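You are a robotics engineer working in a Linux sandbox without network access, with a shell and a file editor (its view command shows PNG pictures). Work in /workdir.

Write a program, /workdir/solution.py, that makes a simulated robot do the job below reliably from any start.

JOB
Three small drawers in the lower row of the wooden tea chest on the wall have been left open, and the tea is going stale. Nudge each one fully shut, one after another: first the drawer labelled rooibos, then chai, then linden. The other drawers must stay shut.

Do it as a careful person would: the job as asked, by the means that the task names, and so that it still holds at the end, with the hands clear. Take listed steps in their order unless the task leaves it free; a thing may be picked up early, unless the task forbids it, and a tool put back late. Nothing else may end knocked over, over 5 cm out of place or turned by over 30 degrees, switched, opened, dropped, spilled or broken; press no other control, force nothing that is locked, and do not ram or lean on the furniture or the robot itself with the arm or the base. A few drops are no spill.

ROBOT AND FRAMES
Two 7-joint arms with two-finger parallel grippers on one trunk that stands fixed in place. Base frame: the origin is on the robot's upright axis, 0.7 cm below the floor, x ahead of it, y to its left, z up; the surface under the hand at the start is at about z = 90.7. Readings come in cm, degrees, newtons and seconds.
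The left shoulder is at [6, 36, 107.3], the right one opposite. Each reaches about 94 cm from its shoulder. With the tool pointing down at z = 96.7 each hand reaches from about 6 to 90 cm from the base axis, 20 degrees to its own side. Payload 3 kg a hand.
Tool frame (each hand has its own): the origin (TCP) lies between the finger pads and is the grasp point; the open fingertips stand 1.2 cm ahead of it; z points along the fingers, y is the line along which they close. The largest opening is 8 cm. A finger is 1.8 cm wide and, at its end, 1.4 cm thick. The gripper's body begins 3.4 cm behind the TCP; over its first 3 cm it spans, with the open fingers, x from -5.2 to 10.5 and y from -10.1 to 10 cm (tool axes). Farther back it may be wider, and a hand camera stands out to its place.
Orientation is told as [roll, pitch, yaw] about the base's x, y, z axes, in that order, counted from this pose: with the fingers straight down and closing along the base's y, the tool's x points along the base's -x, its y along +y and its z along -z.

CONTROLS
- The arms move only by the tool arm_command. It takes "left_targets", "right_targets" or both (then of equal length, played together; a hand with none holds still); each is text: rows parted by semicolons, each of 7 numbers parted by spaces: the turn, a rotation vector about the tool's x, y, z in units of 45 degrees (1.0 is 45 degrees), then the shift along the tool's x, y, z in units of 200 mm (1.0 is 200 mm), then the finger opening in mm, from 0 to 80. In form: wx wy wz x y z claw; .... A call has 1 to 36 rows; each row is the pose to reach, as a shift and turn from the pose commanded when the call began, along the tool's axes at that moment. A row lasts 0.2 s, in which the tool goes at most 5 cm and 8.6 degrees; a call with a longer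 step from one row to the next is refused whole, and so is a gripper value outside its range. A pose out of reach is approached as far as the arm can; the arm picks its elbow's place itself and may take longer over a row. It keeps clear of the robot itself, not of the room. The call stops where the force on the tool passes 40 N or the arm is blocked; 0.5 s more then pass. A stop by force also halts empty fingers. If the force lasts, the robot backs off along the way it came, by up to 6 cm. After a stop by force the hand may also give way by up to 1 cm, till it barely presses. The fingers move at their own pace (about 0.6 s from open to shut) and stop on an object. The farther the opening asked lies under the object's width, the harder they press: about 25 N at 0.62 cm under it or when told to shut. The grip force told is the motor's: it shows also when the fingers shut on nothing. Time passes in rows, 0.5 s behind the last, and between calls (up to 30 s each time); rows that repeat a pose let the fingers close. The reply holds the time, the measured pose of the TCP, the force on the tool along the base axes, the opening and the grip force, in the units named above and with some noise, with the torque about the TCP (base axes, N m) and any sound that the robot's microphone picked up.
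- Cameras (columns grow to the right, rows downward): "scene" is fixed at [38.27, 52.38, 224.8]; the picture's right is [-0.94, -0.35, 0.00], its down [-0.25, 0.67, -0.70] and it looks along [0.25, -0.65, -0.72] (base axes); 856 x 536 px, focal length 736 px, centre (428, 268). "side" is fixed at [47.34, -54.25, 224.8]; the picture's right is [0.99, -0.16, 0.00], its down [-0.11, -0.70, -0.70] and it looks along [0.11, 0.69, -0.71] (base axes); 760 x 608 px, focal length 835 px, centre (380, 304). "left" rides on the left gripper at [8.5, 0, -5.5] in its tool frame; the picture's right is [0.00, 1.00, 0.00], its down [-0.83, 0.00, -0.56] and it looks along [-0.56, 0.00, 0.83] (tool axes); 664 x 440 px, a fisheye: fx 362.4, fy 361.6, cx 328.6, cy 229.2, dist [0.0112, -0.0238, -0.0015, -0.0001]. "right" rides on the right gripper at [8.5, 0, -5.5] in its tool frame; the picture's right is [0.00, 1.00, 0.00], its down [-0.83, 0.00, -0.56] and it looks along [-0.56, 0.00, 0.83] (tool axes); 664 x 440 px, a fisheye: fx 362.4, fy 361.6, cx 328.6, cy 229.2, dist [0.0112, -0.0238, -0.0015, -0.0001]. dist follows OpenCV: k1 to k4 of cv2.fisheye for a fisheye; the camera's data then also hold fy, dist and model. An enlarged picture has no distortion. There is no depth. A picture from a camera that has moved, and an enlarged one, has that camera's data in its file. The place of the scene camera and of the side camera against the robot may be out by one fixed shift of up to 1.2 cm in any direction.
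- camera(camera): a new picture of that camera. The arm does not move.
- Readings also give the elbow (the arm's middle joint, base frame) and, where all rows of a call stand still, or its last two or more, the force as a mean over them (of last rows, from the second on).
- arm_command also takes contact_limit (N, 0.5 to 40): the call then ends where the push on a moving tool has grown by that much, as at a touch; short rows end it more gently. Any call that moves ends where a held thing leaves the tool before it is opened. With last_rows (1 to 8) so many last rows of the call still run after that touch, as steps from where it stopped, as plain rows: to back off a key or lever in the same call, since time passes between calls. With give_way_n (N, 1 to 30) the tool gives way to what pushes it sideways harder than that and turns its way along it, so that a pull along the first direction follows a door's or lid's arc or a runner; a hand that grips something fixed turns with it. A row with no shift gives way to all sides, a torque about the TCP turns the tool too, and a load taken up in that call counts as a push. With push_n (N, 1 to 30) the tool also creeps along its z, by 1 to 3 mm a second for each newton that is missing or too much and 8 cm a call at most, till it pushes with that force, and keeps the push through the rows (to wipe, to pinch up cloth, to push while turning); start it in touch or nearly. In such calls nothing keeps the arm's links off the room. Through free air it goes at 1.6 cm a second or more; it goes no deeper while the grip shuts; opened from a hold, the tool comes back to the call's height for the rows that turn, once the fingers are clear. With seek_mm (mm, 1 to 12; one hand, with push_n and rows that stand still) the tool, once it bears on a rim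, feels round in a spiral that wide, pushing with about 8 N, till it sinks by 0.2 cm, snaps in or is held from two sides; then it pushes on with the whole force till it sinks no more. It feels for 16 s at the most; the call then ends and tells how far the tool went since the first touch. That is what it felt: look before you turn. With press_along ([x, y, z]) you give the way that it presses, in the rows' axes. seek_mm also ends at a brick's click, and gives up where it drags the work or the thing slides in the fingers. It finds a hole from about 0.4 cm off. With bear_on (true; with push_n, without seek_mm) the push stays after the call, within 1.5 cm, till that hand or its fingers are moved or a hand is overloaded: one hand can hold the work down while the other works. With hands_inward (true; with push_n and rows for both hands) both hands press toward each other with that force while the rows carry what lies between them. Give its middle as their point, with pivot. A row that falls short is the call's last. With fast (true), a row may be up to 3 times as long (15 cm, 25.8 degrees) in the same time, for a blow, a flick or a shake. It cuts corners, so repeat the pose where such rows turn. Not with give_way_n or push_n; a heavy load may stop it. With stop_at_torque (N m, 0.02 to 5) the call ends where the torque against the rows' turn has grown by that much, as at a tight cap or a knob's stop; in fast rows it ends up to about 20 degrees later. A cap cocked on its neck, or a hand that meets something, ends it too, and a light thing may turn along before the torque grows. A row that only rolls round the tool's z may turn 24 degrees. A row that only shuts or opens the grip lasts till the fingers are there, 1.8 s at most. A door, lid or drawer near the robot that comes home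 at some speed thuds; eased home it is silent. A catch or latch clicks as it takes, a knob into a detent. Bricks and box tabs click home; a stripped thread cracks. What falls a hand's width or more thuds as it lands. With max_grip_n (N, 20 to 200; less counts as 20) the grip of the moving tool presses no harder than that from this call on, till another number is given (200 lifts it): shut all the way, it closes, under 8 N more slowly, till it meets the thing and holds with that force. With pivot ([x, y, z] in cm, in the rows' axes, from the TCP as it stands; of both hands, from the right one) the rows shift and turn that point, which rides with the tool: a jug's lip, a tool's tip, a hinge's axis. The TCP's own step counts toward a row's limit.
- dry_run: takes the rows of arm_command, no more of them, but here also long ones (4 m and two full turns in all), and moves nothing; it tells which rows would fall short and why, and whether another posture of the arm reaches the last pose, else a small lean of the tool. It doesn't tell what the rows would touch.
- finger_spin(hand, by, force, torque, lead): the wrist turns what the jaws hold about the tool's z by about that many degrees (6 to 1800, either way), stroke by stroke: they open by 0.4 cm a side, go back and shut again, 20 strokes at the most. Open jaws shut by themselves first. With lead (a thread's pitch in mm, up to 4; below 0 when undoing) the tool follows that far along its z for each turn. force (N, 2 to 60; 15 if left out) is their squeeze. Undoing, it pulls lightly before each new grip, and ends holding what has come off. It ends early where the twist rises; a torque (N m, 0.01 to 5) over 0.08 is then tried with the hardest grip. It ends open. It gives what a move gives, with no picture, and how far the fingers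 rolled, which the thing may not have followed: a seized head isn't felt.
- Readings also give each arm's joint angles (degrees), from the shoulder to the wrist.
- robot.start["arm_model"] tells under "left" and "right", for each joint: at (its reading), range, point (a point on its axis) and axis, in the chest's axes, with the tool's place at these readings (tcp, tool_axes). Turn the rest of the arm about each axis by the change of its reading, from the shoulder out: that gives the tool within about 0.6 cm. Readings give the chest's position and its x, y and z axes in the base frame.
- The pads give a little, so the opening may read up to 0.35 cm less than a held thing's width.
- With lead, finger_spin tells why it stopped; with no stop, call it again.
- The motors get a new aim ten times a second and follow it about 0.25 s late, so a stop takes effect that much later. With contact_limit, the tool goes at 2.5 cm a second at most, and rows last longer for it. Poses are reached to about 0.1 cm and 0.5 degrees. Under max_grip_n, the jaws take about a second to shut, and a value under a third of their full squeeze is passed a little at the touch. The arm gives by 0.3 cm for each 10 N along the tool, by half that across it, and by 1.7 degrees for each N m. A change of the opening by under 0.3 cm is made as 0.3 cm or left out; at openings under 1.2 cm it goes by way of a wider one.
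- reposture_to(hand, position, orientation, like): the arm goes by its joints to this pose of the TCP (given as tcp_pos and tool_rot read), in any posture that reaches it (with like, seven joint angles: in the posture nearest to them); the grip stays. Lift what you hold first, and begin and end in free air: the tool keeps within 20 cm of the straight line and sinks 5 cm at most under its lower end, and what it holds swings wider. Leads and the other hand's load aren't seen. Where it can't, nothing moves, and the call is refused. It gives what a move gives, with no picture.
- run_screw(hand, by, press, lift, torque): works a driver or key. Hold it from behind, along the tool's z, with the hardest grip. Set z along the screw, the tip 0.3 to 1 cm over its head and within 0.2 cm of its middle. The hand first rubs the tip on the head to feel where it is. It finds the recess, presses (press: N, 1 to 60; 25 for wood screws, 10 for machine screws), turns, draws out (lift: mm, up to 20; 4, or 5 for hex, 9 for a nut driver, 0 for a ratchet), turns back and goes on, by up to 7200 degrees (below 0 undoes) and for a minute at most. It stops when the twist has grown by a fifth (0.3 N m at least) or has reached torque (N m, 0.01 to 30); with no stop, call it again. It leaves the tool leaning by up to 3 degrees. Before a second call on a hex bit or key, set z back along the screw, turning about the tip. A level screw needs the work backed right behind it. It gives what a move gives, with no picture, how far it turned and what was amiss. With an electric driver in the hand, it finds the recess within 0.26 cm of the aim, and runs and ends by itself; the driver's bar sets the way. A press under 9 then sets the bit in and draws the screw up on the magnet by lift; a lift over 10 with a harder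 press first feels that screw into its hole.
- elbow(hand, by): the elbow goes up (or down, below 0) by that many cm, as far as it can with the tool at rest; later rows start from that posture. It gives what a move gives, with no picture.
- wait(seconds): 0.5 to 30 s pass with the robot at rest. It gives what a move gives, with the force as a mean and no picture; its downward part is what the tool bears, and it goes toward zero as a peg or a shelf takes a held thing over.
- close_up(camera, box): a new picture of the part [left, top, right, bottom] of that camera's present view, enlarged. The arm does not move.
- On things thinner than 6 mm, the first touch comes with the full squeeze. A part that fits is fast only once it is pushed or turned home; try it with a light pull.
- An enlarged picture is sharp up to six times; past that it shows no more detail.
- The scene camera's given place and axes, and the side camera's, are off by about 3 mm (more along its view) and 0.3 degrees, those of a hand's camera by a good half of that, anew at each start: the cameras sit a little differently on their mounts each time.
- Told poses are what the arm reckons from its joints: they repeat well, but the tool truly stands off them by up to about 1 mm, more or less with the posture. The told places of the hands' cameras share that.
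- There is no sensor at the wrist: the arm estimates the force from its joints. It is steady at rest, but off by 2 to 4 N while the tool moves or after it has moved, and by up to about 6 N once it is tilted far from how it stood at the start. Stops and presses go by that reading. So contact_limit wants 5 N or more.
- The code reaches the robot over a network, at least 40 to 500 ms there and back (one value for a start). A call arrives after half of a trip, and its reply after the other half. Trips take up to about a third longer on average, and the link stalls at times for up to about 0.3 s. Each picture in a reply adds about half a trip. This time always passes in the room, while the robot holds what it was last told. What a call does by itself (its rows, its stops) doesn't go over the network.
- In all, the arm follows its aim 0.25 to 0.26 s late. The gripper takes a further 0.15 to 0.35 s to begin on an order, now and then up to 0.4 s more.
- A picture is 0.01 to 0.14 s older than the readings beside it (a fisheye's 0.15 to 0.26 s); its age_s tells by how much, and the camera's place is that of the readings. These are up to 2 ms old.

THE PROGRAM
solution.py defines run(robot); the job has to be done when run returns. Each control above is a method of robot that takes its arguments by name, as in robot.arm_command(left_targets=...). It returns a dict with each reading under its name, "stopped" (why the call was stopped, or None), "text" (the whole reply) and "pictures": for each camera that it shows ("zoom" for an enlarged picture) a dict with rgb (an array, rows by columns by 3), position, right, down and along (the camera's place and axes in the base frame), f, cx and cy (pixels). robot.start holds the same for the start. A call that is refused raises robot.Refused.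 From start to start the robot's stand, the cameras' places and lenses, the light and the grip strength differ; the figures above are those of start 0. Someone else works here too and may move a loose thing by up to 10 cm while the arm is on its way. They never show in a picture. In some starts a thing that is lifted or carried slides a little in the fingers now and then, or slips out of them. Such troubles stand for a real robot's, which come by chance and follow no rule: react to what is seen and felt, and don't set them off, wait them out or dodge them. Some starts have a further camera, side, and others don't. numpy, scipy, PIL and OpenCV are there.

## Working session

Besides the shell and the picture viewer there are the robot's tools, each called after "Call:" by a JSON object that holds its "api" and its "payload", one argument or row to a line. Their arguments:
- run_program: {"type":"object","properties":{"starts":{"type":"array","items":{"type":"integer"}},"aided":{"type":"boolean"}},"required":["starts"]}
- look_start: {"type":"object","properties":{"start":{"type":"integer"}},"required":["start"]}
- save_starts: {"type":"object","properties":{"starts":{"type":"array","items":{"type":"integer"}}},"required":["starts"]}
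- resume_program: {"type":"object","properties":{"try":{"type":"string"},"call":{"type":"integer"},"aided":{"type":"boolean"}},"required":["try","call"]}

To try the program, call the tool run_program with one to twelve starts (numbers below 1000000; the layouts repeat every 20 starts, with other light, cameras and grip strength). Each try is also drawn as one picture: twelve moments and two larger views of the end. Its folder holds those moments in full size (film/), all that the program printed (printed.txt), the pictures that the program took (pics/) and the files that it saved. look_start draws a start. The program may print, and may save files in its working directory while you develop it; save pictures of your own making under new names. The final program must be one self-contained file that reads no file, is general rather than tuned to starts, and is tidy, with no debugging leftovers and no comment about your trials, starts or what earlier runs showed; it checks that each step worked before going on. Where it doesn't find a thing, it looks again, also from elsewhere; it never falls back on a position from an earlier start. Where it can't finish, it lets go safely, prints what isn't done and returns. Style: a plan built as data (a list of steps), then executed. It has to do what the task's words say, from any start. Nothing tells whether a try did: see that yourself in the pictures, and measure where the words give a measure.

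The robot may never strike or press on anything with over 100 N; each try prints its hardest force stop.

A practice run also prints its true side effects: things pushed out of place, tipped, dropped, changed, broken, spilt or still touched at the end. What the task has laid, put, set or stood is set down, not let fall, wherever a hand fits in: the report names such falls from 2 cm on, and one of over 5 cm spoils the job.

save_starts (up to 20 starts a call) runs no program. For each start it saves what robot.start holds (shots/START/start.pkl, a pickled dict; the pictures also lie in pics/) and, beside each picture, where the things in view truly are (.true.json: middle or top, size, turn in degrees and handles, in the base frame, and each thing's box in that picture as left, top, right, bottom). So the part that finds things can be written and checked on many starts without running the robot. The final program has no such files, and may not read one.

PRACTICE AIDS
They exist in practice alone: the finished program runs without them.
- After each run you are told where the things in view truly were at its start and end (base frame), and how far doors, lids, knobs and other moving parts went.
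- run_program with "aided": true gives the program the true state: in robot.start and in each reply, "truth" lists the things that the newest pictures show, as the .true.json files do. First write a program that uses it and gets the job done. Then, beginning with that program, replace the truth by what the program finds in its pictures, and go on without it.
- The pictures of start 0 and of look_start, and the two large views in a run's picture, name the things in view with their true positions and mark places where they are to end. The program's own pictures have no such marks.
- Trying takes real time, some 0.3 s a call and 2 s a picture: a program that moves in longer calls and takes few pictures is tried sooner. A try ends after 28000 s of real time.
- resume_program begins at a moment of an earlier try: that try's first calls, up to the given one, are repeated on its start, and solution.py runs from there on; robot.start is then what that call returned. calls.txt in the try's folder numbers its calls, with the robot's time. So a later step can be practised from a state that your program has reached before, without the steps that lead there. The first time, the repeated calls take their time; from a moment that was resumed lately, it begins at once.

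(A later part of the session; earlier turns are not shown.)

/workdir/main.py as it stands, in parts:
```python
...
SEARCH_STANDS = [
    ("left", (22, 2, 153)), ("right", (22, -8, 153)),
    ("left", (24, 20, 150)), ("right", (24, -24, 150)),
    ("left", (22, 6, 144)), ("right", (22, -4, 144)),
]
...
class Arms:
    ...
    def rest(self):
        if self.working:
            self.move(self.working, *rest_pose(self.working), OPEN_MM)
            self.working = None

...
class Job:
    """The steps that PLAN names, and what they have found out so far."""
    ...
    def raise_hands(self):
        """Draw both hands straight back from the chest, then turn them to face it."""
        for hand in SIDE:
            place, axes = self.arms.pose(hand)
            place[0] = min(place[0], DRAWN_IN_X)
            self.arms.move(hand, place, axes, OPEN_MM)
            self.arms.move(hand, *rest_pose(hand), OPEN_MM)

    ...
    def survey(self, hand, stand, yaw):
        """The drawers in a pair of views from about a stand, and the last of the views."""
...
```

```bash
cd /workdir && cat main.py
```

```text
"""Nudge the open drawers of the tea chest shut, in the order asked.

A hand camera looks at the chest from two places and triangulates the paper labels.
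The upper row's labels give the plane of the shut fronts; lower labels that stand out
of it are on open drawers, and are read from close-ups. Each drawer is pushed with
closed fingertips until it is felt to stop, and must then be seen to lie flush.

Lengths are in cm, angles in degrees, forces in N, places in the base frame.
"""

import itertools
from dataclasses import dataclass

import cv2
import numpy as np
from scipy import ndimage, stats
from scipy.spatial.transform import Rotation

ORDER = ("rooibos", "chai", "linden")

PLAN = [
    ("raise_hands",),
    ("find_drawers",),
    *[(action, name) for name in ORDER for action in ("nudge", "confirm_shut")],
    ("check_chest",),
]

AHEAD, LEFT, UP = np.eye(3)

# The robot.
SIDE = {"left": 1, "right": -1}
FINGERS_DOWN = np.diag([-1.0, 1.0, -1.0])
CAMERA_IN_TOOL = np.array([8.5, 0.0, -5.5])
CAMERA_LEVEL_PITCH = -56      # tool pitch at which the hand camera looks level
FINGERTIP = 1.2               # ahead of the TCP
OPEN_MM, CLOSED_MM = 80, 0
MAX_ROWS = 36
DRAWN_IN_X = 36               # hands this near the trunk are free to turn

# Pace, per row of a move.
TURN_STEP = 7
FREE_STEP, LEAVE_STEP, NEAR_STEP, SLIDE_STEP, EASE_STEP = 3.5, 1.0, 0.5, 0.4, 0.04
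EASE_ROWS = 5                 # between two readings of the force

# Looking. A search stand is a hand and the place about which its camera moves.
SEARCH_STANDS = [
    ("left", (22, 2, 153)), ("right", (22, -8, 153)),
    ("left", (24, 20, 150)), ("right", (24, -24, 150)),
    ("left", (22, 6, 144)), ("right", (22, -4, 144)),
]
STEREO_OFFSETS = [(12, 0, 8), (-6, -7, 18)]   # to the hand's own side, up, upward tilt
CHECK_STANDS = [(40, 0), (36, -2), (43, 1)]   # in front of a shut label, above it
UPRIGHT_SIZE, UPRIGHT_FOCAL = (1100, 640), 420.0
OPEN_FROM = 1.5               # a front that stands out this far is plainly open
FLUSH_WITHIN = 0.3

# Pushing.
STAND_OFF = 8                 # fingertips to front, while the hand turns
EASE_ZONE = 1.5               # the slow stretch either side of the shut plane
HOME_WITHIN = 0.8             # a stop this near the shut plane is the drawer's end stop
TOUCH_FORCE = 10
SLIDE_FORCES = (14, 23, 32)   # tried in turn on a stiff drawer
SEAT_FORCES = (8, 16, 26)     # on top of the sliding force, tried in turn till it lies flush


class Unfinished(Exception):
    """A step could not be done."""


def unit(vectors):
    return vectors / np.linalg.norm(vectors, axis=-1, keepdims=True)


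# ---------------------------------------------------------------- cameras

class View:
    """A picture together with the geometry of the camera that took it."""

    def __init__(self, picture):
        self.rgb = np.asarray(picture["rgb"], np.float32)
        self.place = np.array(picture["position"], float)
        self.axes = np.array([picture[key] for key in ("right", "down", "along")], float)
        self.focal = np.array([picture["f"], picture.get("fy", picture["f"])], float)
        self.centre = np.array([picture["cx"], picture["cy"]], float)
        self.fisheye = picture["dist"] if picture.get("model") == "fisheye" else None

    def pixels(self, points):
        local = (points - self.place) @ self.axes.T
        radius = np.maximum(np.hypot(local[..., 0], local[..., 1]), 1e-9)
        angle = np.arctan2(radius, local[..., 2])
        if self.fisheye is None:
            spread = np.tan(np.minimum(angle, 1.5))
        else:
            spread = angle * np.polyval([*self.fisheye[::-1], 1], angle ** 2)
        return self.centre + self.focal * local[..., :2] * (spread / radius)[..., None]

    def colours(self, grid):
        """The picture's colours at a grid of points in the room."""
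        return cv2.remap(self.rgb, self.pixels(grid).astype(np.float32), None, cv2.INTER_CUBIC)

    def box(self, points, margin=15):
        """The part [left, top, right, bottom] of the picture that shows these points."""
        pixels, size = self.pixels(points), self.rgb.shape[1::-1]
        ends = np.clip([pixels.min(axis=0) - margin, pixels.max(axis=0) + margin], 0, size)
        return [int(value) for value in ends.ravel()]


def upright_rays(pixels):
    """Rays of an ideal, level camera that looks straight ahead of the robot."""
    offset = (np.array(UPRIGHT_SIZE) / 2 - pixels) / UPRIGHT_FOCAL
    return np.concatenate([np.ones_like(offset[..., :1]), offset], axis=-1)


def upright_picture(view):
    grid = np.stack(np.meshgrid(*map(np.arange, UPRIGHT_SIZE)), axis=-1)
    return view.colours(view.place + upright_rays(grid))


# ---------------------------------------------------------------- labels in one view

def pale_patches(paleness):
    """Rough corners, clockwise from top left, of oblongs paler than their surround."""
    patches = []
    for level in np.geomspace(12, 245, 36):
        contours, _ = cv2.findContours((paleness > level).astype(np.uint8),
                                       cv2.RETR_LIST, cv2.CHAIN_APPROX_SIMPLE)
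        for contour in contours:
            _, _, width, height = cv2.boundingRect(contour)
            if not (35 < width < 220 and 2 < width / height < 6):
                continue
            points = contour[:, 0]
            corners = points[np.argmax(points @ [[-1, 1, 1, -1], [-1, -1, 1, 1]], axis=0)]
            area = -cv2.contourArea(contour, oriented=True)   # negative for a hole
            if min(area, cv2.contourArea(corners)) > 0.6 * width * height:
                patches.append(corners.astype(float))
    return patches


def fit_edge(picture, start, end):
    """The straight edge near a rough side: its line and the colours inside and outside."""
    along = unit(end - start)
    outward = np.array([along[1], -along[0]])
    shares = np.linspace(0.15, 0.85, 21)
    offsets = np.linspace(-7, 7, 57)
    grid = (start + shares[:, None] * (end - start))[:, None] + offsets[:, None] * outward
    strip = cv2.remap(picture, grid.astype(np.float32), None, cv2.INTER_CUBIC)
    fall = -ndimage.gaussian_filter(strip[..., 1:].mean(axis=2), (1, 2), order=(0, 1))
    steepest = offsets[np.argmax(fall * (np.abs(offsets) <= 3), axis=1)]
    weight = np.maximum(fall, 1e-3) ** 2 * (np.abs(offsets - steepest[:, None]) <= 2)
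    found = weight @ offsets / weight.sum(axis=1)
    slope, shift = stats.siegelslopes(found, shares)
    fitted = shift + slope * shares
    if np.percentile(np.abs(found - fitted), 70) > 0.8 or np.abs(fitted).max() > 4:
        return None
    beyond = offsets - fitted[:, None]
    line = np.cross([*(start + shift * outward), 1], [*(end + (shift + slope) * outward), 1])
    inside = np.percentile(strip[(-5 < beyond) & (beyond < -1.5)], 70, axis=0)
    outside = np.median(strip[(2 < beyond) & (beyond < 6)], axis=0)
    return line, inside, outside


def fit_outline(picture, corners):
    """The exact corners of a rough patch if it is paper with wood all round, else None."""
    for _ in range(2):
        edges = [fit_edge(picture, corners[i], corners[(i + 1) % 4]) for i in range(4)]
        if any(edge is None for edge in edges):
            return None
        lines, inside, outside = map(np.array, zip(*edges))
        crossings = np.cross(np.roll(lines, 1, axis=0), lines)
        rough, corners = corners, crossings[:, :2] / crossings[:, 2:]
        if not np.allclose(corners, rough, atol=12):
            return None
    red, _, blue = (outside / np.maximum(inside, 1)).T
    is_paper = inside[:, 2].min() > 0.65 * inside[:, 2].max()
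    on_wood = np.all((red > 0.25) & (blue < 0.9 * red))
    return corners if is_paper and on_wood else None


def label_outlines(view):
    """The four corner rays of every label that a view shows."""
    picture = upright_picture(view)
    outlines = []
    for patch in pale_patches(cv2.GaussianBlur(picture[..., 2], (0, 0), 1.0)):
        if all(np.linalg.norm((patch - known).mean(axis=0)) > 6 for known in outlines):
            corners = fit_outline(picture, patch)
            if corners is not None:
                outlines.append(corners)
    return [unit(upright_rays(corners)) for corners in outlines]


# ---------------------------------------------------------------- labels in the room

class Label:
    """A label, from its corners in the base frame, clockwise from top left."""

    def __init__(self, corners):
        self.corners = corners
        self.centre = corners.mean(axis=0)
        self.across = (corners[0] + corners[3] - corners[1] - corners[2]) / 2
        self.width = np.linalg.norm(self.across)

    def face(self, view, columns, rows):
        """The label as a flat, upright grey picture, without its rim."""
        across = np.linspace(0.04, 0.96, columns)[None, :, None]
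        down = np.linspace(0.09, 0.91, rows)[:, None, None]
        top = self.corners[0] + across * (self.corners[1] - self.corners[0])
        bottom = self.corners[3] + across * (self.corners[2] - self.corners[3])
        return view.colours(top + down * (bottom - top)).mean(axis=2)


def nearest_points(place, rays, other_place, other_rays):
    """The points on some rays that lie nearest to their partner rays."""
    facing = np.cross(other_rays, np.cross(rays, other_rays))
    reach = facing @ (other_place - place) / np.maximum(np.sum(facing * rays, axis=1), 1e-9)
    return place + rays * reach[:, None]


def stereo_labels(first, second):
    """The labels that both views show, matched by their rays, writing and size."""
    matches = []
    for (i, rays_a), (j, rays_b) in itertools.product(enumerate(label_outlines(first)),
                                                      enumerate(label_outlines(second))):
        seen_a = Label(nearest_points(first.place, rays_a, second.place, rays_b))
        seen_b = Label(nearest_points(second.place, rays_b, first.place, rays_a))
        miss = np.linalg.norm(seen_a.corners - seen_b.corners, axis=1).mean()
        if miss > 0.6 or not 4 < seen_b.width < 14 or unit(seen_b.across) @ LEFT < 0.9:
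            continue
        likeness = np.corrcoef([ndimage.gaussian_filter(label.face(view, 64, 18), 1).ravel()
                                for label, view in ((seen_a, first), (seen_b, second))])[0, 1]
        if likeness > 0.4:
            matches.append((likeness, i, j, seen_b))
    chosen = {}
    for _, i, j, label in sorted(matches, key=lambda match: -match[0]):
        if all(i != a and j != b for a, b in chosen):
            chosen[i, j] = label
    widths = [label.width for label in chosen.values()]
    return [label for label in chosen.values() if abs(label.width / np.median(widths) - 1) < 0.07]


@dataclass
class Front:
    """The upright plane in which the fronts of shut drawers lie."""

    point: np.ndarray
    inward: np.ndarray

    @classmethod
    def through_upper_row(cls, labels):
        """The plane through the top row of labels, or None if two rows are not seen."""
        top = max((label.centre[2] for label in labels), default=0)
        row = np.array([label.centre for label in labels if top - label.centre[2] < label.width / 2])
        if not 3 <= len(row) < len(labels):
            return None
        slope, shift = stats.siegelslopes(row[:, 0], row[:, 1])
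        row = row[np.abs(shift + slope * row[:, 1] - row[:, 0]) < 0.3]
        if len(row) < 3:
            return None
        slope, _ = np.polyfit(row[:, 1], row[:, 0], 1)
        return cls(row.mean(axis=0), unit(AHEAD - slope * LEFT))

    @property
    def leftward(self):
        return np.cross(UP, self.inward)

    @property
    def yaw(self):
        return np.degrees(np.arctan2(self.inward[1], self.inward[0]))

    def stands_out(self, point):
        return (self.point - point) @ self.inward

    def home(self, point):
        """Where a point of a drawer's front lies once the drawer is shut."""
        return point + self.stands_out(point) * self.inward


@dataclass
class Drawer:
    """A drawer's label and the shut plane, as measured in the same pair of views."""

    label: Label
    front: Front

    @property
    def opening(self):
        return self.front.stands_out(self.label.centre)

    @property
    def home(self):
        return self.front.home(self.label.centre)

    def is_same(self, other):
        return np.linalg.norm(self.home - other.home) < self.label.width / 2


# ---------------------------------------------------------------- reading

def word_columns(ink):
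    """A word's ink, set upright and scaled to a standard size, as a row of columns."""
    height, width = ink.shape
    sheared = [cv2.warpAffine(ink, np.float32([[1, slant, 0], [0, 1, 0]]), (width + height, height))
               for slant in np.linspace(0, 0.6, 13)]
    upright = max(sheared, key=lambda picture: np.sum(picture.sum(axis=0) ** 2))
    left, top, width, height = cv2.boundingRect((upright > 0.5).astype(np.uint8))
    word = cv2.resize(upright[top:top + height, left:left + width], (72, 20),
                      interpolation=cv2.INTER_AREA)
    word = ndimage.gaussian_filter(word, (1.8, 0.9), mode="constant")
    return word.T / np.sqrt(np.mean(word ** 2))


def lettered(word):
    """The ink of a word in plain pen strokes."""
    paper = np.zeros((90, 50 * len(word) + 20), np.uint8)
    cv2.putText(paper, word, (10, 60), cv2.FONT_HERSHEY_SIMPLEX, 2, 255, 4, cv2.LINE_AA)
    return paper.astype(np.float32) / 255


def warped_distance(first, second):
    """How much two rows of columns differ where either may be stretched up to twofold."""
    cost = np.pad(np.mean((first[:, None] - second[None]) ** 2, axis=2), ((2, 0), (2, 0)))
    total = np.full(cost.shape, np.inf)
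    total[1, 1] = 0
    for i, j in itertools.product(range(2, cost.shape[0]), range(2, cost.shape[1])):
        total[i, j] = cost[i, j] + min(total[i - 1, j - 1] + cost[i, j],
                                       total[i - 2, j - 1] + 2 * cost[i - 1, j],
                                       total[i - 1, j - 2] + 2 * cost[i, j - 1])
    return total[-1, -1] / (len(first) + len(second))


def name_distances(label, view):
    """How unlike each name in ORDER a label's writing is, or None if it shows no writing."""
    face = ndimage.gaussian_filter(label.face(view, 240, 68), 1)
    darkness = 1 - face / max(np.percentile(face, 70), 1)
    strongest = max(np.percentile(darkness, 98), 0.12)
    ink = np.clip(2 * darkness / strongest - 0.4, 0, 1).astype(np.float32)
    marks, _ = ndimage.label(ink > 0.3)
    ink *= np.isin(marks, marks[9:-9, 9:-9])   # a mark on the rim alone is wood
    if np.count_nonzero(ink > 0.8) < 100:
        return None
    seen = word_columns(ink)
    return np.array([warped_distance(seen, word_columns(lettered(name))) for name in ORDER])


def assign_names(readings):
    """Drawers by name from (drawer, name distances) pairs, or None while there is doubt."""
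    options = sorted((sum(readings[which][1][name] for name, which in enumerate(choice)), choice)
                     for choice in itertools.permutations(range(len(readings)), len(ORDER)))
    if not options or options[1][0] < 1.15 * options[0][0]:
        return None
    return {name: readings[which][0] for name, which in zip(ORDER, options[0][1])}


# ---------------------------------------------------------------- moving

def tool_axes(roll, pitch, yaw):
    return Rotation.from_euler("xyz", [roll, pitch, yaw], degrees=True).as_matrix() @ FINGERS_DOWN


def camera_pose(place, tilt, yaw):
    """The tool pose that puts the hand camera at a place, looking ahead and up by tilt."""
    axes = tool_axes(0, CAMERA_LEVEL_PITCH - tilt, yaw)
    return place - axes @ CAMERA_IN_TOOL, axes


def rest_pose(hand):
    """Drawn in above the hand's own shoulder, out of the other arm's way."""
    return np.array([30.0, 38.0 * SIDE[hand], 152.0]), tool_axes(0, -72, 0)


def nearer_hand(point):
    return "left" if point @ LEFT > 0 else "right"


class Arms:
    """Straight moves to poses in the base frame, with one hand at work at a time."""

    def __init__(self, robot):
        self.robot = robot
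        self.readings = robot.start
        self.working = None

    def pose(self, hand):
        return (np.array(self.readings[f"{hand}_tcp_pos"], float),
                tool_axes(*self.readings[f"{hand}_tool_rot"]))

    def push(self, hand):
        """The force against the fingertips; only its changes are exact."""
        return -self.pose(hand)[1][:, 2] @ self.readings[f"{hand}_contact_force"]

    def play(self, hand, rows, **limits):
        text = "; ".join(" ".join(f"{value:.5f}" for value in row) for row in rows)
        self.readings = self.robot.arm_command(**{f"{hand}_targets": text}, **limits)
        return not self.readings["stopped"]

    def try_move(self, hand, place, axes, claw, step=FREE_STEP, **limits):
        """Go straight towards a pose; False if the hand is stopped on the way."""
        here, facing = self.pose(hand)
        shift = facing.T @ (place - here)
        turn = Rotation.from_matrix(facing.T @ axes).as_rotvec(degrees=True)
        count = int(max(np.linalg.norm(shift) / step, np.linalg.norm(turn) / TURN_STEP)) + 1
        for done in range(0, count, MAX_ROWS):
            turned = Rotation.from_rotvec(turn * done / count, degrees=True)
            stride = np.concatenate([turn / 45, turned.inv().apply(shift) / 20]) / count
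            rows = [(*stride * (row + 1), claw) for row in range(min(MAX_ROWS, count - done))]
            if not self.play(hand, rows, **limits):
                return False
        return True

    def move(self, hand, place, axes, claw, step=FREE_STEP, **limits):
        """Go through free air to a pose, which has to be reached."""
        for _ in range(2):
            self.try_move(hand, place, axes, claw, step, **limits)
            here, facing = self.pose(hand)
            askew = np.degrees(Rotation.from_matrix(facing.T @ axes).magnitude())
            if np.linalg.norm(here - place) < 1 and askew < 3:
                return
            limits = {"contact_limit": TOUCH_FORCE}
        raise Unfinished(f"the {hand} hand did not get to {np.round(place, 1)}: "
                         f"{self.readings['stopped'] or 'it fell short'}")

    def inch_forward(self, hand):
        """Aim the closed fingers a few short rows farther on; False if the hand is stopped."""
        rows = [(0, 0, 0, 0, 0, row * EASE_STEP / 20, CLOSED_MM) for row in range(1, EASE_ROWS + 1)]
        return self.play(hand, rows)

    def rest(self):
        if self.working:
            self.move(self.working, *rest_pose(self.working), OPEN_MM)
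            self.working = None

    def work_with(self, hand):
        if self.working != hand:
            self.rest()
            self.working = hand


# ---------------------------------------------------------------- the job

class Job:
    """The steps that PLAN names, and what they have found out so far."""

    def __init__(self, robot):
        self.robot = robot
        self.arms = Arms(robot)
        self.drawers = {}
        self.still_open = list(ORDER)

    def raise_hands(self):
        """Draw both hands straight back from the chest, then turn them to face it."""
        for hand in SIDE:
            place, axes = self.arms.pose(hand)
            place[0] = min(place[0], DRAWN_IN_X)
            self.arms.move(hand, place, axes, OPEN_MM)
            self.arms.move(hand, *rest_pose(hand), OPEN_MM)

    def find_drawers(self):
        """Look from one stand after another until the open drawers are found and read."""
        readings = []
        for hand, stand in SEARCH_STANDS:
            drawers, view = self.survey(hand, np.array(stand), 0)
            for drawer in drawers:
                if drawer.opening < OPEN_FROM:
                    continue
                reply = self.robot.close_up(camera=hand, box=view.box(drawer.label.corners))
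                distances = name_distances(drawer.label, View(reply["pictures"]["zoom"]))
                if distances is not None:
                    readings = [known for known in readings if not drawer.is_same(known[0])]
                    readings.append((drawer, distances))
            self.drawers = assign_names(readings)
            if self.drawers:
                for name, drawer in self.drawers.items():
                    print(f"{name}: label at {np.round(drawer.label.centre, 1)}, "
                          f"open by {drawer.opening:.1f} cm")
                return
        raise Unfinished("the open drawers could not be found and told apart")

    def nudge(self, name, seat_force=SEAT_FORCES[0]):
        """Push a drawer's front straight in with closed fingertips, and ease it home."""
        arms, drawer = self.arms, self.drawers[name]
        front = drawer.front
        # The hand goes on edge, its camera away from the nearest open drawer, to pass it.
        others = [(self.drawers[other].home - drawer.home) @ front.leftward
                  for other in self.still_open if other != name]
        free_side = front.leftward * (-1 if min(others, key=abs, default=0) > 0 else 1)
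        axes = np.column_stack([free_side, np.cross(front.inward, free_side), front.inward])
        spot = drawer.home + free_side * drawer.label.width / 4
        hand = nearer_hand(spot)

        def pose(out):
            return spot - (out + FINGERTIP) * front.inward, axes, CLOSED_MM

        def to_go():
            return front.stands_out(arms.pose(hand)[0]) - FINGERTIP

        def slide_in():
            for attempt, force in enumerate(SLIDE_FORCES, 1):
                if arms.try_move(hand, *pose(EASE_ZONE), SLIDE_STEP / attempt, contact_limit=force):
                    return
            raise Unfinished(f"the {name} drawer is stuck {to_go():.1f} cm from shut")

        def ease_home(unloaded):
            sliding = arms.push(hand)
            for _ in range(int(3 * EASE_ZONE / (EASE_ROWS * EASE_STEP))):
                if not arms.inch_forward(hand) or to_go() < -EASE_ZONE:
                    return
                seated = to_go() < HOME_WITHIN and arms.push(hand) - sliding > seat_force
                if seated or arms.push(hand) - unloaded > SLIDE_FORCES[-1]:
                    return

        arms.work_with(hand)
        arms.move(hand, *pose(self.clear_distance()))
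        try:
            arms.move(hand, *pose(drawer.opening + EASE_ZONE), NEAR_STEP, contact_limit=TOUCH_FORCE)
            unloaded = arms.push(hand)
            slide_in()
            ease_home(unloaded)
        finally:
            arms.move(hand, *pose(self.clear_distance()), LEAVE_STEP)

    def confirm_shut(self, name):
        """See that a drawer lies flush; while it does not, nudge it again more firmly."""
        firmer = list(SEAT_FORCES[1:])
        while (opening := self.measure(name)) > FLUSH_WITHIN:
            if not firmer:
                raise Unfinished(f"the {name} drawer still stands out by {opening:.1f} cm")
            self.nudge(name, firmer.pop(0))
        self.still_open.remove(name)
        print(f"{name}: shut, its front {opening:+.2f} cm from the plane of the others")

    def check_chest(self):
        """With the hands off the chest, see that no drawer stands open."""
        middle = self.drawers[ORDER[len(ORDER) // 2]]
        for drawers in self.surveys_of(middle):
            if drawers and all(drawer.opening < OPEN_FROM for drawer in drawers):
                print(f"All {len(drawers)} drawers in view are shut.")
                return
        raise Unfinished("the last look did not show all drawers shut")

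    def clear_distance(self):
        """How far from the shut plane the fingertips are clear of every drawer and handle."""
        return STAND_OFF + max(drawer.opening for drawer in self.drawers.values())

    def survey(self, hand, stand, yaw):
        """The drawers in a pair of views from about a stand, and the last of the views."""
        self.arms.work_with(hand)
        views = []
        for aside, above, tilt in STEREO_OFFSETS:
            place = stand + aside * SIDE[hand] * LEFT + above * UP
            self.arms.move(hand, *camera_pose(place, tilt, yaw), OPEN_MM)
            self.robot.wait(seconds=0.5)   # a picture lags the readings, so let the arm settle
            views.append(View(self.robot.camera(camera=hand)["pictures"][hand]))
        labels = stereo_labels(*views)
        front = Front.through_upper_row(labels)
        return [Drawer(label, front) for label in labels if front], views[-1]

    def surveys_of(self, drawer):
        """Surveys from in front of a drawer, each from another stand."""
        for distance, above in CHECK_STANDS:
            stand = drawer.home - distance * drawer.front.inward + above * UP
            yield self.survey(nearer_hand(stand), stand, drawer.front.yaw)[0]

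    def measure(self, name):
        """How far a drawer now stands out; unless it looks flush, the median of several looks."""
        sightings = []
        for drawers in self.surveys_of(self.drawers[name]):
            sightings += [drawer for drawer in drawers if drawer.is_same(self.drawers[name])]
            sightings.sort(key=lambda drawer: drawer.opening)
            if sightings and sightings[-1].opening <= FLUSH_WITHIN:
                break
        if not sightings:
            raise Unfinished(f"the {name} drawer could not be seen again")
        self.drawers[name] = sightings[len(sightings) // 2]
        return self.drawers[name].opening


def run(robot):
    job = Job(robot)
    try:
        for action, *arguments in PLAN:
            getattr(job, action)(*arguments)
    except (Unfinished, robot.Refused) as trouble:
        print(f"Not done: {trouble}. Not confirmed shut: {', '.join(job.still_open) or 'none'}.")
    try:
        job.arms.rest()
    except (Unfinished, robot.Refused) as trouble:
        print(f"The hand is not back at rest: {trouble}.")
```

```bash
cd /workdir && python - <<'E'
s=open('main.py').read()
s=s.replace('("left", (22, 6, 144)), ("right", (22, -4, 144)),','("left", (20, 8, 151)), ("right", (20, -2, 151)),')
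open('main.py','w').write(s)
E
cat main.py > solution.py; cat >> solution.py <<'E'


def run(robot):
    job = Job(robot)
    job.raise_hands()
    for hand, stand in SEARCH_STANDS[-2:]:
        try:
            drawers, _ = job.survey(hand, np.array(stand), 0)
            print(hand, stand, len(drawers), [round(d.opening, 1) for d in drawers if d.opening > 1])
        except Exception as e:
            print(hand, stand, "ERR", e)
    job.arms.rest()
E
```

```text
(no output)
```

Call:
{"api": "run_program", "payload": {
  "starts": [25,34,29],
  "aided": true
}}

```text
start 25: the program ran to its end; ended at 29 s after 18 calls; force stops 0; side effects: none; picture: runs/011_start25/film.png
truly, at the start (base frame, cm): rooibos drawer middle [64.0, 13.1, 148.8], slid to 10.53 (shut 0.0, open 15.0); chai drawer middle [61.6, -1.7, 148.8], slid to 11.12 (shut 0.0, open 15.0); linden drawer middle [61.4, -16.8, 148.8], slid to 9.45 (shut 0.0, open 15.0); hazelnut syrup pump middle [63.5, -33.7, 115.7], slid to -0.0 (shut 0.0, open 2.2); contact grill lid middle [61.7, 29.0, 106.9], turned to -0.0 degrees (shut 0.0, open 80.0); caramel syrup pump middle [64.6, -24.3, 115.7], slid to -0.0 (shut 0.0, open 2.2); tea pouch middle [76.9, 26.6, 147.9], turned -97.0 degrees; sencha drawer middle [76.2, 26.7, 148.8], slid to 0.0 (shut 0.0, open 15.0); tea pouch middle [78.7, 41.5, 147.9], turned -97.0 degrees; mint drawer middle [78.1, 41.6, 148.8], slid to 0.0 (shut 0.0, open 15.0); tea pouch middle [64.6, 13.0, 147.9], turned -97.0 degrees; tea pouch middle [69.6, -32.9, 147.9], turned -97.0 degrees; assam drawer middle [69.0, -32.8, 148.8], slid to 0.0 (shut 0.0, open 15.0); tea pouch middle [62.1, -16.9, 147.9], turned -97.0 degrees; vanilla syrup pump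 middle [65.8, -14.8, 115.7], slid to -0.0 (shut 0.0, open 2.2); blender lid middle [71.9, 68.1, 125.5], turned -97.0 degrees
truly, at the end (base frame, cm): rooibos drawer middle [64.0, 13.1, 148.8], slid to 10.53 (shut 0.0, open 15.0); chai drawer middle [61.6, -1.7, 148.8], slid to 11.12 (shut 0.0, open 15.0); linden drawer middle [61.4, -16.8, 148.8], slid to 9.45 (shut 0.0, open 15.0); tea pouch middle [62.1, -16.9, 147.9], turned -97.0 degrees; assam drawer middle [69.0, -32.8, 148.8], slid to 0.0 (shut 0.0, open 15.0); tea pouch middle [69.6, -32.9, 147.9], turned -97.0 degrees; camomile drawer middle [69.0, -32.8, 160.8], slid to 0.0 (shut 0.0, open 15.0); tea pouch middle [69.6, -32.9, 159.9], turned -97.0 degrees; tea pouch middle [64.6, 13.0, 147.9], turned -97.0 degrees
truly, parts that move: rooibos drawer slides from 0 (shut) to 150 (open) mm: 105.3 at the start, 105.3 to 105.3 on the way, 105.3 at the end; chai drawer slides from 0 (shut) to 150 (open) mm: 111.2 at the start, 111.2 to 111.2 on the way, 111.2 at the end; linden drawer slides from 0 (shut) to 150 (open) mm: 94.5 at the start, 94.5 to 94.5 on the way, 94.5 at the end; hazelnut syrup pump slides from 0 (shut) to 22 (open) mm: -0 at the start, -0 to -0 on the way, -0 at the end; contact grill lid turns from 0 (shut) to 80 (open) degrees: -0 at the start, -0 to -0 on the way, -0 at the end; caramel syrup pump slides from 0 (shut) to 22 (open) mm: -0 at the start, -0 to -0 on the way, -0 at the end; sencha drawer slides from 0 (shut) to 150 (open) mm: 0 at the start, 0 to 0 on the way, 0 at the end; mint drawer slides from 0 (shut) to 150 (open) mm: 0 at the start, 0 to 0 on the way, 0 at the end
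left (20, 8, 151) 9 [np.float64(9.5), np.float64(10.5), np.float64(11.2)]
right (20, -2, 151) 10 [np.float64(9.5), np.float64(10.7), np.float64(11.3)]

start 34: the program ran to its end; ended at 34 s after 18 calls; force stops 0; side effects: none; picture: runs/011_start34/film.png
truly, at the start (base frame, cm): rooibos drawer middle [74.5, 13.7, 149.2], slid to 10.0 (shut 0.0, open 15.0); chai drawer middle [73.5, -1.3, 149.2], slid to 9.6 (shut 0.0, open 15.0); linden drawer middle [72.0, -16.2, 149.2], slid to 9.6 (shut 0.0, open 15.0); hazelnut syrup pump middle [74.6, -33.1, 116.1], slid to -0.0 (shut 0.0, open 2.2); caramel syrup pump middle [75.5, -23.6, 116.1], slid to -0.0 (shut 0.0, open 2.2); contact grill lid middle [71.4, 29.5, 107.4], turned to -0.0 degrees (shut 0.0, open 80.0); assam drawer middle [80.1, -32.1, 149.2], slid to 0.0 (shut 0.0, open 15.0); tea pouch middle [72.6, -16.3, 148.3], turned -96.0 degrees; vanilla syrup pump middle [76.5, -14.2, 116.1], slid to -0.0 (shut 0.0, open 2.2); tea pouch middle [75.2, 13.6, 148.3], turned -96.0 degrees; sencha drawer middle [86.0, 27.6, 149.2], slid to 0.0 (shut 0.0, open 15.0); microwave door middle [52.6, -60.4, 104.9], turned to 0.0 degrees (shut 0.0, open 100.0); mint drawer middle [87.4, 42.5, 149.2], slid to 0.0 (shut 0.0, open 15.0); hazelnut syrup bottle middle [76.6, -33.3, 100.8], turned -96.0 degrees; contact grill dial middle [53.7, 22.3, 95.5], turned to 0.0 degrees (shut 0.0, open 180.0); camomile drawer middle [80.1, -32.1, 161.2], slid to 0.0 (shut 0.0, open 15.0)
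truly, at the end (base frame, cm): rooibos drawer middle [74.5, 13.7, 149.2], slid to 10.0 (shut 0.0, open 15.0); chai drawer middle [73.5, -1.3, 149.2], slid to 9.6 (shut 0.0, open 15.0); linden drawer middle [72.0, -16.2, 149.2], slid to 9.6 (shut 0.0, open 15.0)
truly, parts that move: rooibos drawer slides from 0 (shut) to 150 (open) mm: 100 at the start, 100 to 100 on the way, 100 at the end; chai drawer slides from 0 (shut) to 150 (open) mm: 96 at the start, 96 to 96 on the way, 96 at the end; linden drawer slides from 0 (shut) to 150 (open) mm: 96 at the start, 96 to 96 on the way, 96 at the end; hazelnut syrup pump slides from 0 (shut) to 22 (open) mm: -0 at the start, -0 to -0 on the way, -0 at the end; caramel syrup pump slides from 0 (shut) to 22 (open) mm: -0 at the start, -0 to -0 on the way, -0 at the end; contact grill lid turns from 0 (shut) to 80 (open) degrees: -0 at the start, -0 to -0 on the way, -0 at the end; assam drawer slides from 0 (shut) to 150 (open) mm: 0 at the start, 0 to 0 on the way, 0 at the end; vanilla syrup pump slides from 0 (shut) to 22 (open) mm: -0 at the start, -0 to -0 on the way, -0 at the end
left (20, 8, 151) 11 [np.float64(9.6), np.float64(9.6), np.float64(10.0)]
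right (20, -2, 151) 11 [np.float64(9.6), np.float64(9.7), np.float64(10.0)]

start 29: the program ran to its end; ended at 29 s after 18 calls; force stops 0; side effects: none; picture: runs/011_start29/film.png
truly, at the start (base frame, cm): rooibos drawer middle [61.6, 21.1, 149.6], slid to 9.01 (shut 0.0, open 15.0); chai drawer middle [62.8, 6.2, 149.6], slid to 9.31 (shut 0.0, open 15.0); linden drawer middle [63.6, -8.8, 149.6], slid to 10.0 (shut 0.0, open 15.0); hazelnut syrup pump middle [69.9, -24.8, 116.5], slid to -0.0 (shut 0.0, open 2.2); contact grill lid middle [54.3, 36.0, 107.7], turned to -0.0 degrees (shut 0.0, open 80.0); caramel syrup pump middle [69.0, -15.3, 116.5], slid to -0.0 (shut 0.0, open 2.2); tea pouch middle [62.2, 21.2, 148.7], turned -84.0 degrees; tea pouch middle [75.7, -22.7, 148.7], turned -84.0 degrees; assam drawer middle [75.1, -22.7, 149.6], slid to 0.0 (shut 0.0, open 15.0); tea pouch middle [69.7, 37.0, 148.7], turned -84.0 degrees; sencha drawer middle [69.0, 37.0, 149.6], slid to 0.0 (shut 0.0, open 15.0); microwave door middle [53.8, -55.9, 105.2], turned to 0.0 degrees (shut 0.0, open 100.0); mint drawer middle [67.5, 51.9, 149.6], slid to 0.0 (shut 0.0, open 15.0); tea pouch middle [64.3, -8.7, 148.7], turned -84.0 degrees; vanilla syrup pump middle [68.0, -5.9, 116.5], slid to -0.0 (shut 0.0, open 2.2); hazelnut syrup bottle middle [71.9, -24.6, 101.1], turned -84.0 degrees
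truly, at the end (base frame, cm): rooibos drawer middle [61.6, 21.1, 149.6], slid to 9.01 (shut 0.0, open 15.0); chai drawer middle [62.8, 6.2, 149.6], slid to 9.31 (shut 0.0, open 15.0); linden drawer middle [63.6, -8.8, 149.6], slid to 10.0 (shut 0.0, open 15.0); tea pouch middle [62.2, 21.2, 148.7], turned -84.0 degrees; sencha drawer middle [69.0, 37.0, 149.6], slid to 0.0 (shut 0.0, open 15.0); tea pouch middle [69.7, 37.0, 148.7], turned -84.0 degrees; mint drawer middle [67.5, 51.9, 149.6], slid to 0.0 (shut 0.0, open 15.0); oolong drawer middle [69.0, 37.0, 161.6], slid to 0.0 (shut 0.0, open 15.0); jasmine drawer middle [67.5, 51.9, 161.6], slid to 0.0 (shut 0.0, open 15.0); hibiscus drawer middle [70.5, 22.0, 161.6], slid to 0.0 (shut 0.0, open 15.0); tea pouch middle [71.2, 22.1, 160.7], turned -84.0 degrees
truly, parts that move: rooibos drawer slides from 0 (shut) to 150 (open) mm: 90.1 at the start, 90.1 to 90.1 on the way, 90.1 at the end; chai drawer slides from 0 (shut) to 150 (open) mm: 93.1 at the start, 93.1 to 93.1 on the way, 93.1 at the end; linden drawer slides from 0 (shut) to 150 (open) mm: 100 at the start, 100 to 100 on the way, 100 at the end; hazelnut syrup pump slides from 0 (shut) to 22 (open) mm: -0 at the start, -0 to -0 on the way, -0 at the end; contact grill lid turns from 0 (shut) to 80 (open) degrees: -0 at the start, -0 to -0 on the way, -0 at the end; caramel syrup pump slides from 0 (shut) to 22 (open) mm: -0 at the start, -0 to -0 on the way, -0 at the end; assam drawer slides from 0 (shut) to 150 (open) mm: 0 at the start, 0 to 0 on the way, 0 at the end; sencha drawer slides from 0 (shut) to 150 (open) mm: 0 at the start, 0 to 0 on the way, 0 at the end
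left (20, 8, 151) 9 [np.float64(10.0), np.float64(9.0), np.float64(9.3)]
right (20, -2, 151) 7 [np.float64(8.9), np.float64(10.0), np.float64(9.3)]
```

```bash
cd /workdir && cp main.py solution.py && python -m py_compile solution.py && grep -nE "open\(|truth|imwrite|\.save\(|pickle" solution.py; md5sum main.py solution.py
```

```text
e6ab2acc435d97994f7b5d0815d5d671  main.py
e6ab2acc435d97994f7b5d0815d5d671  solution.py
```

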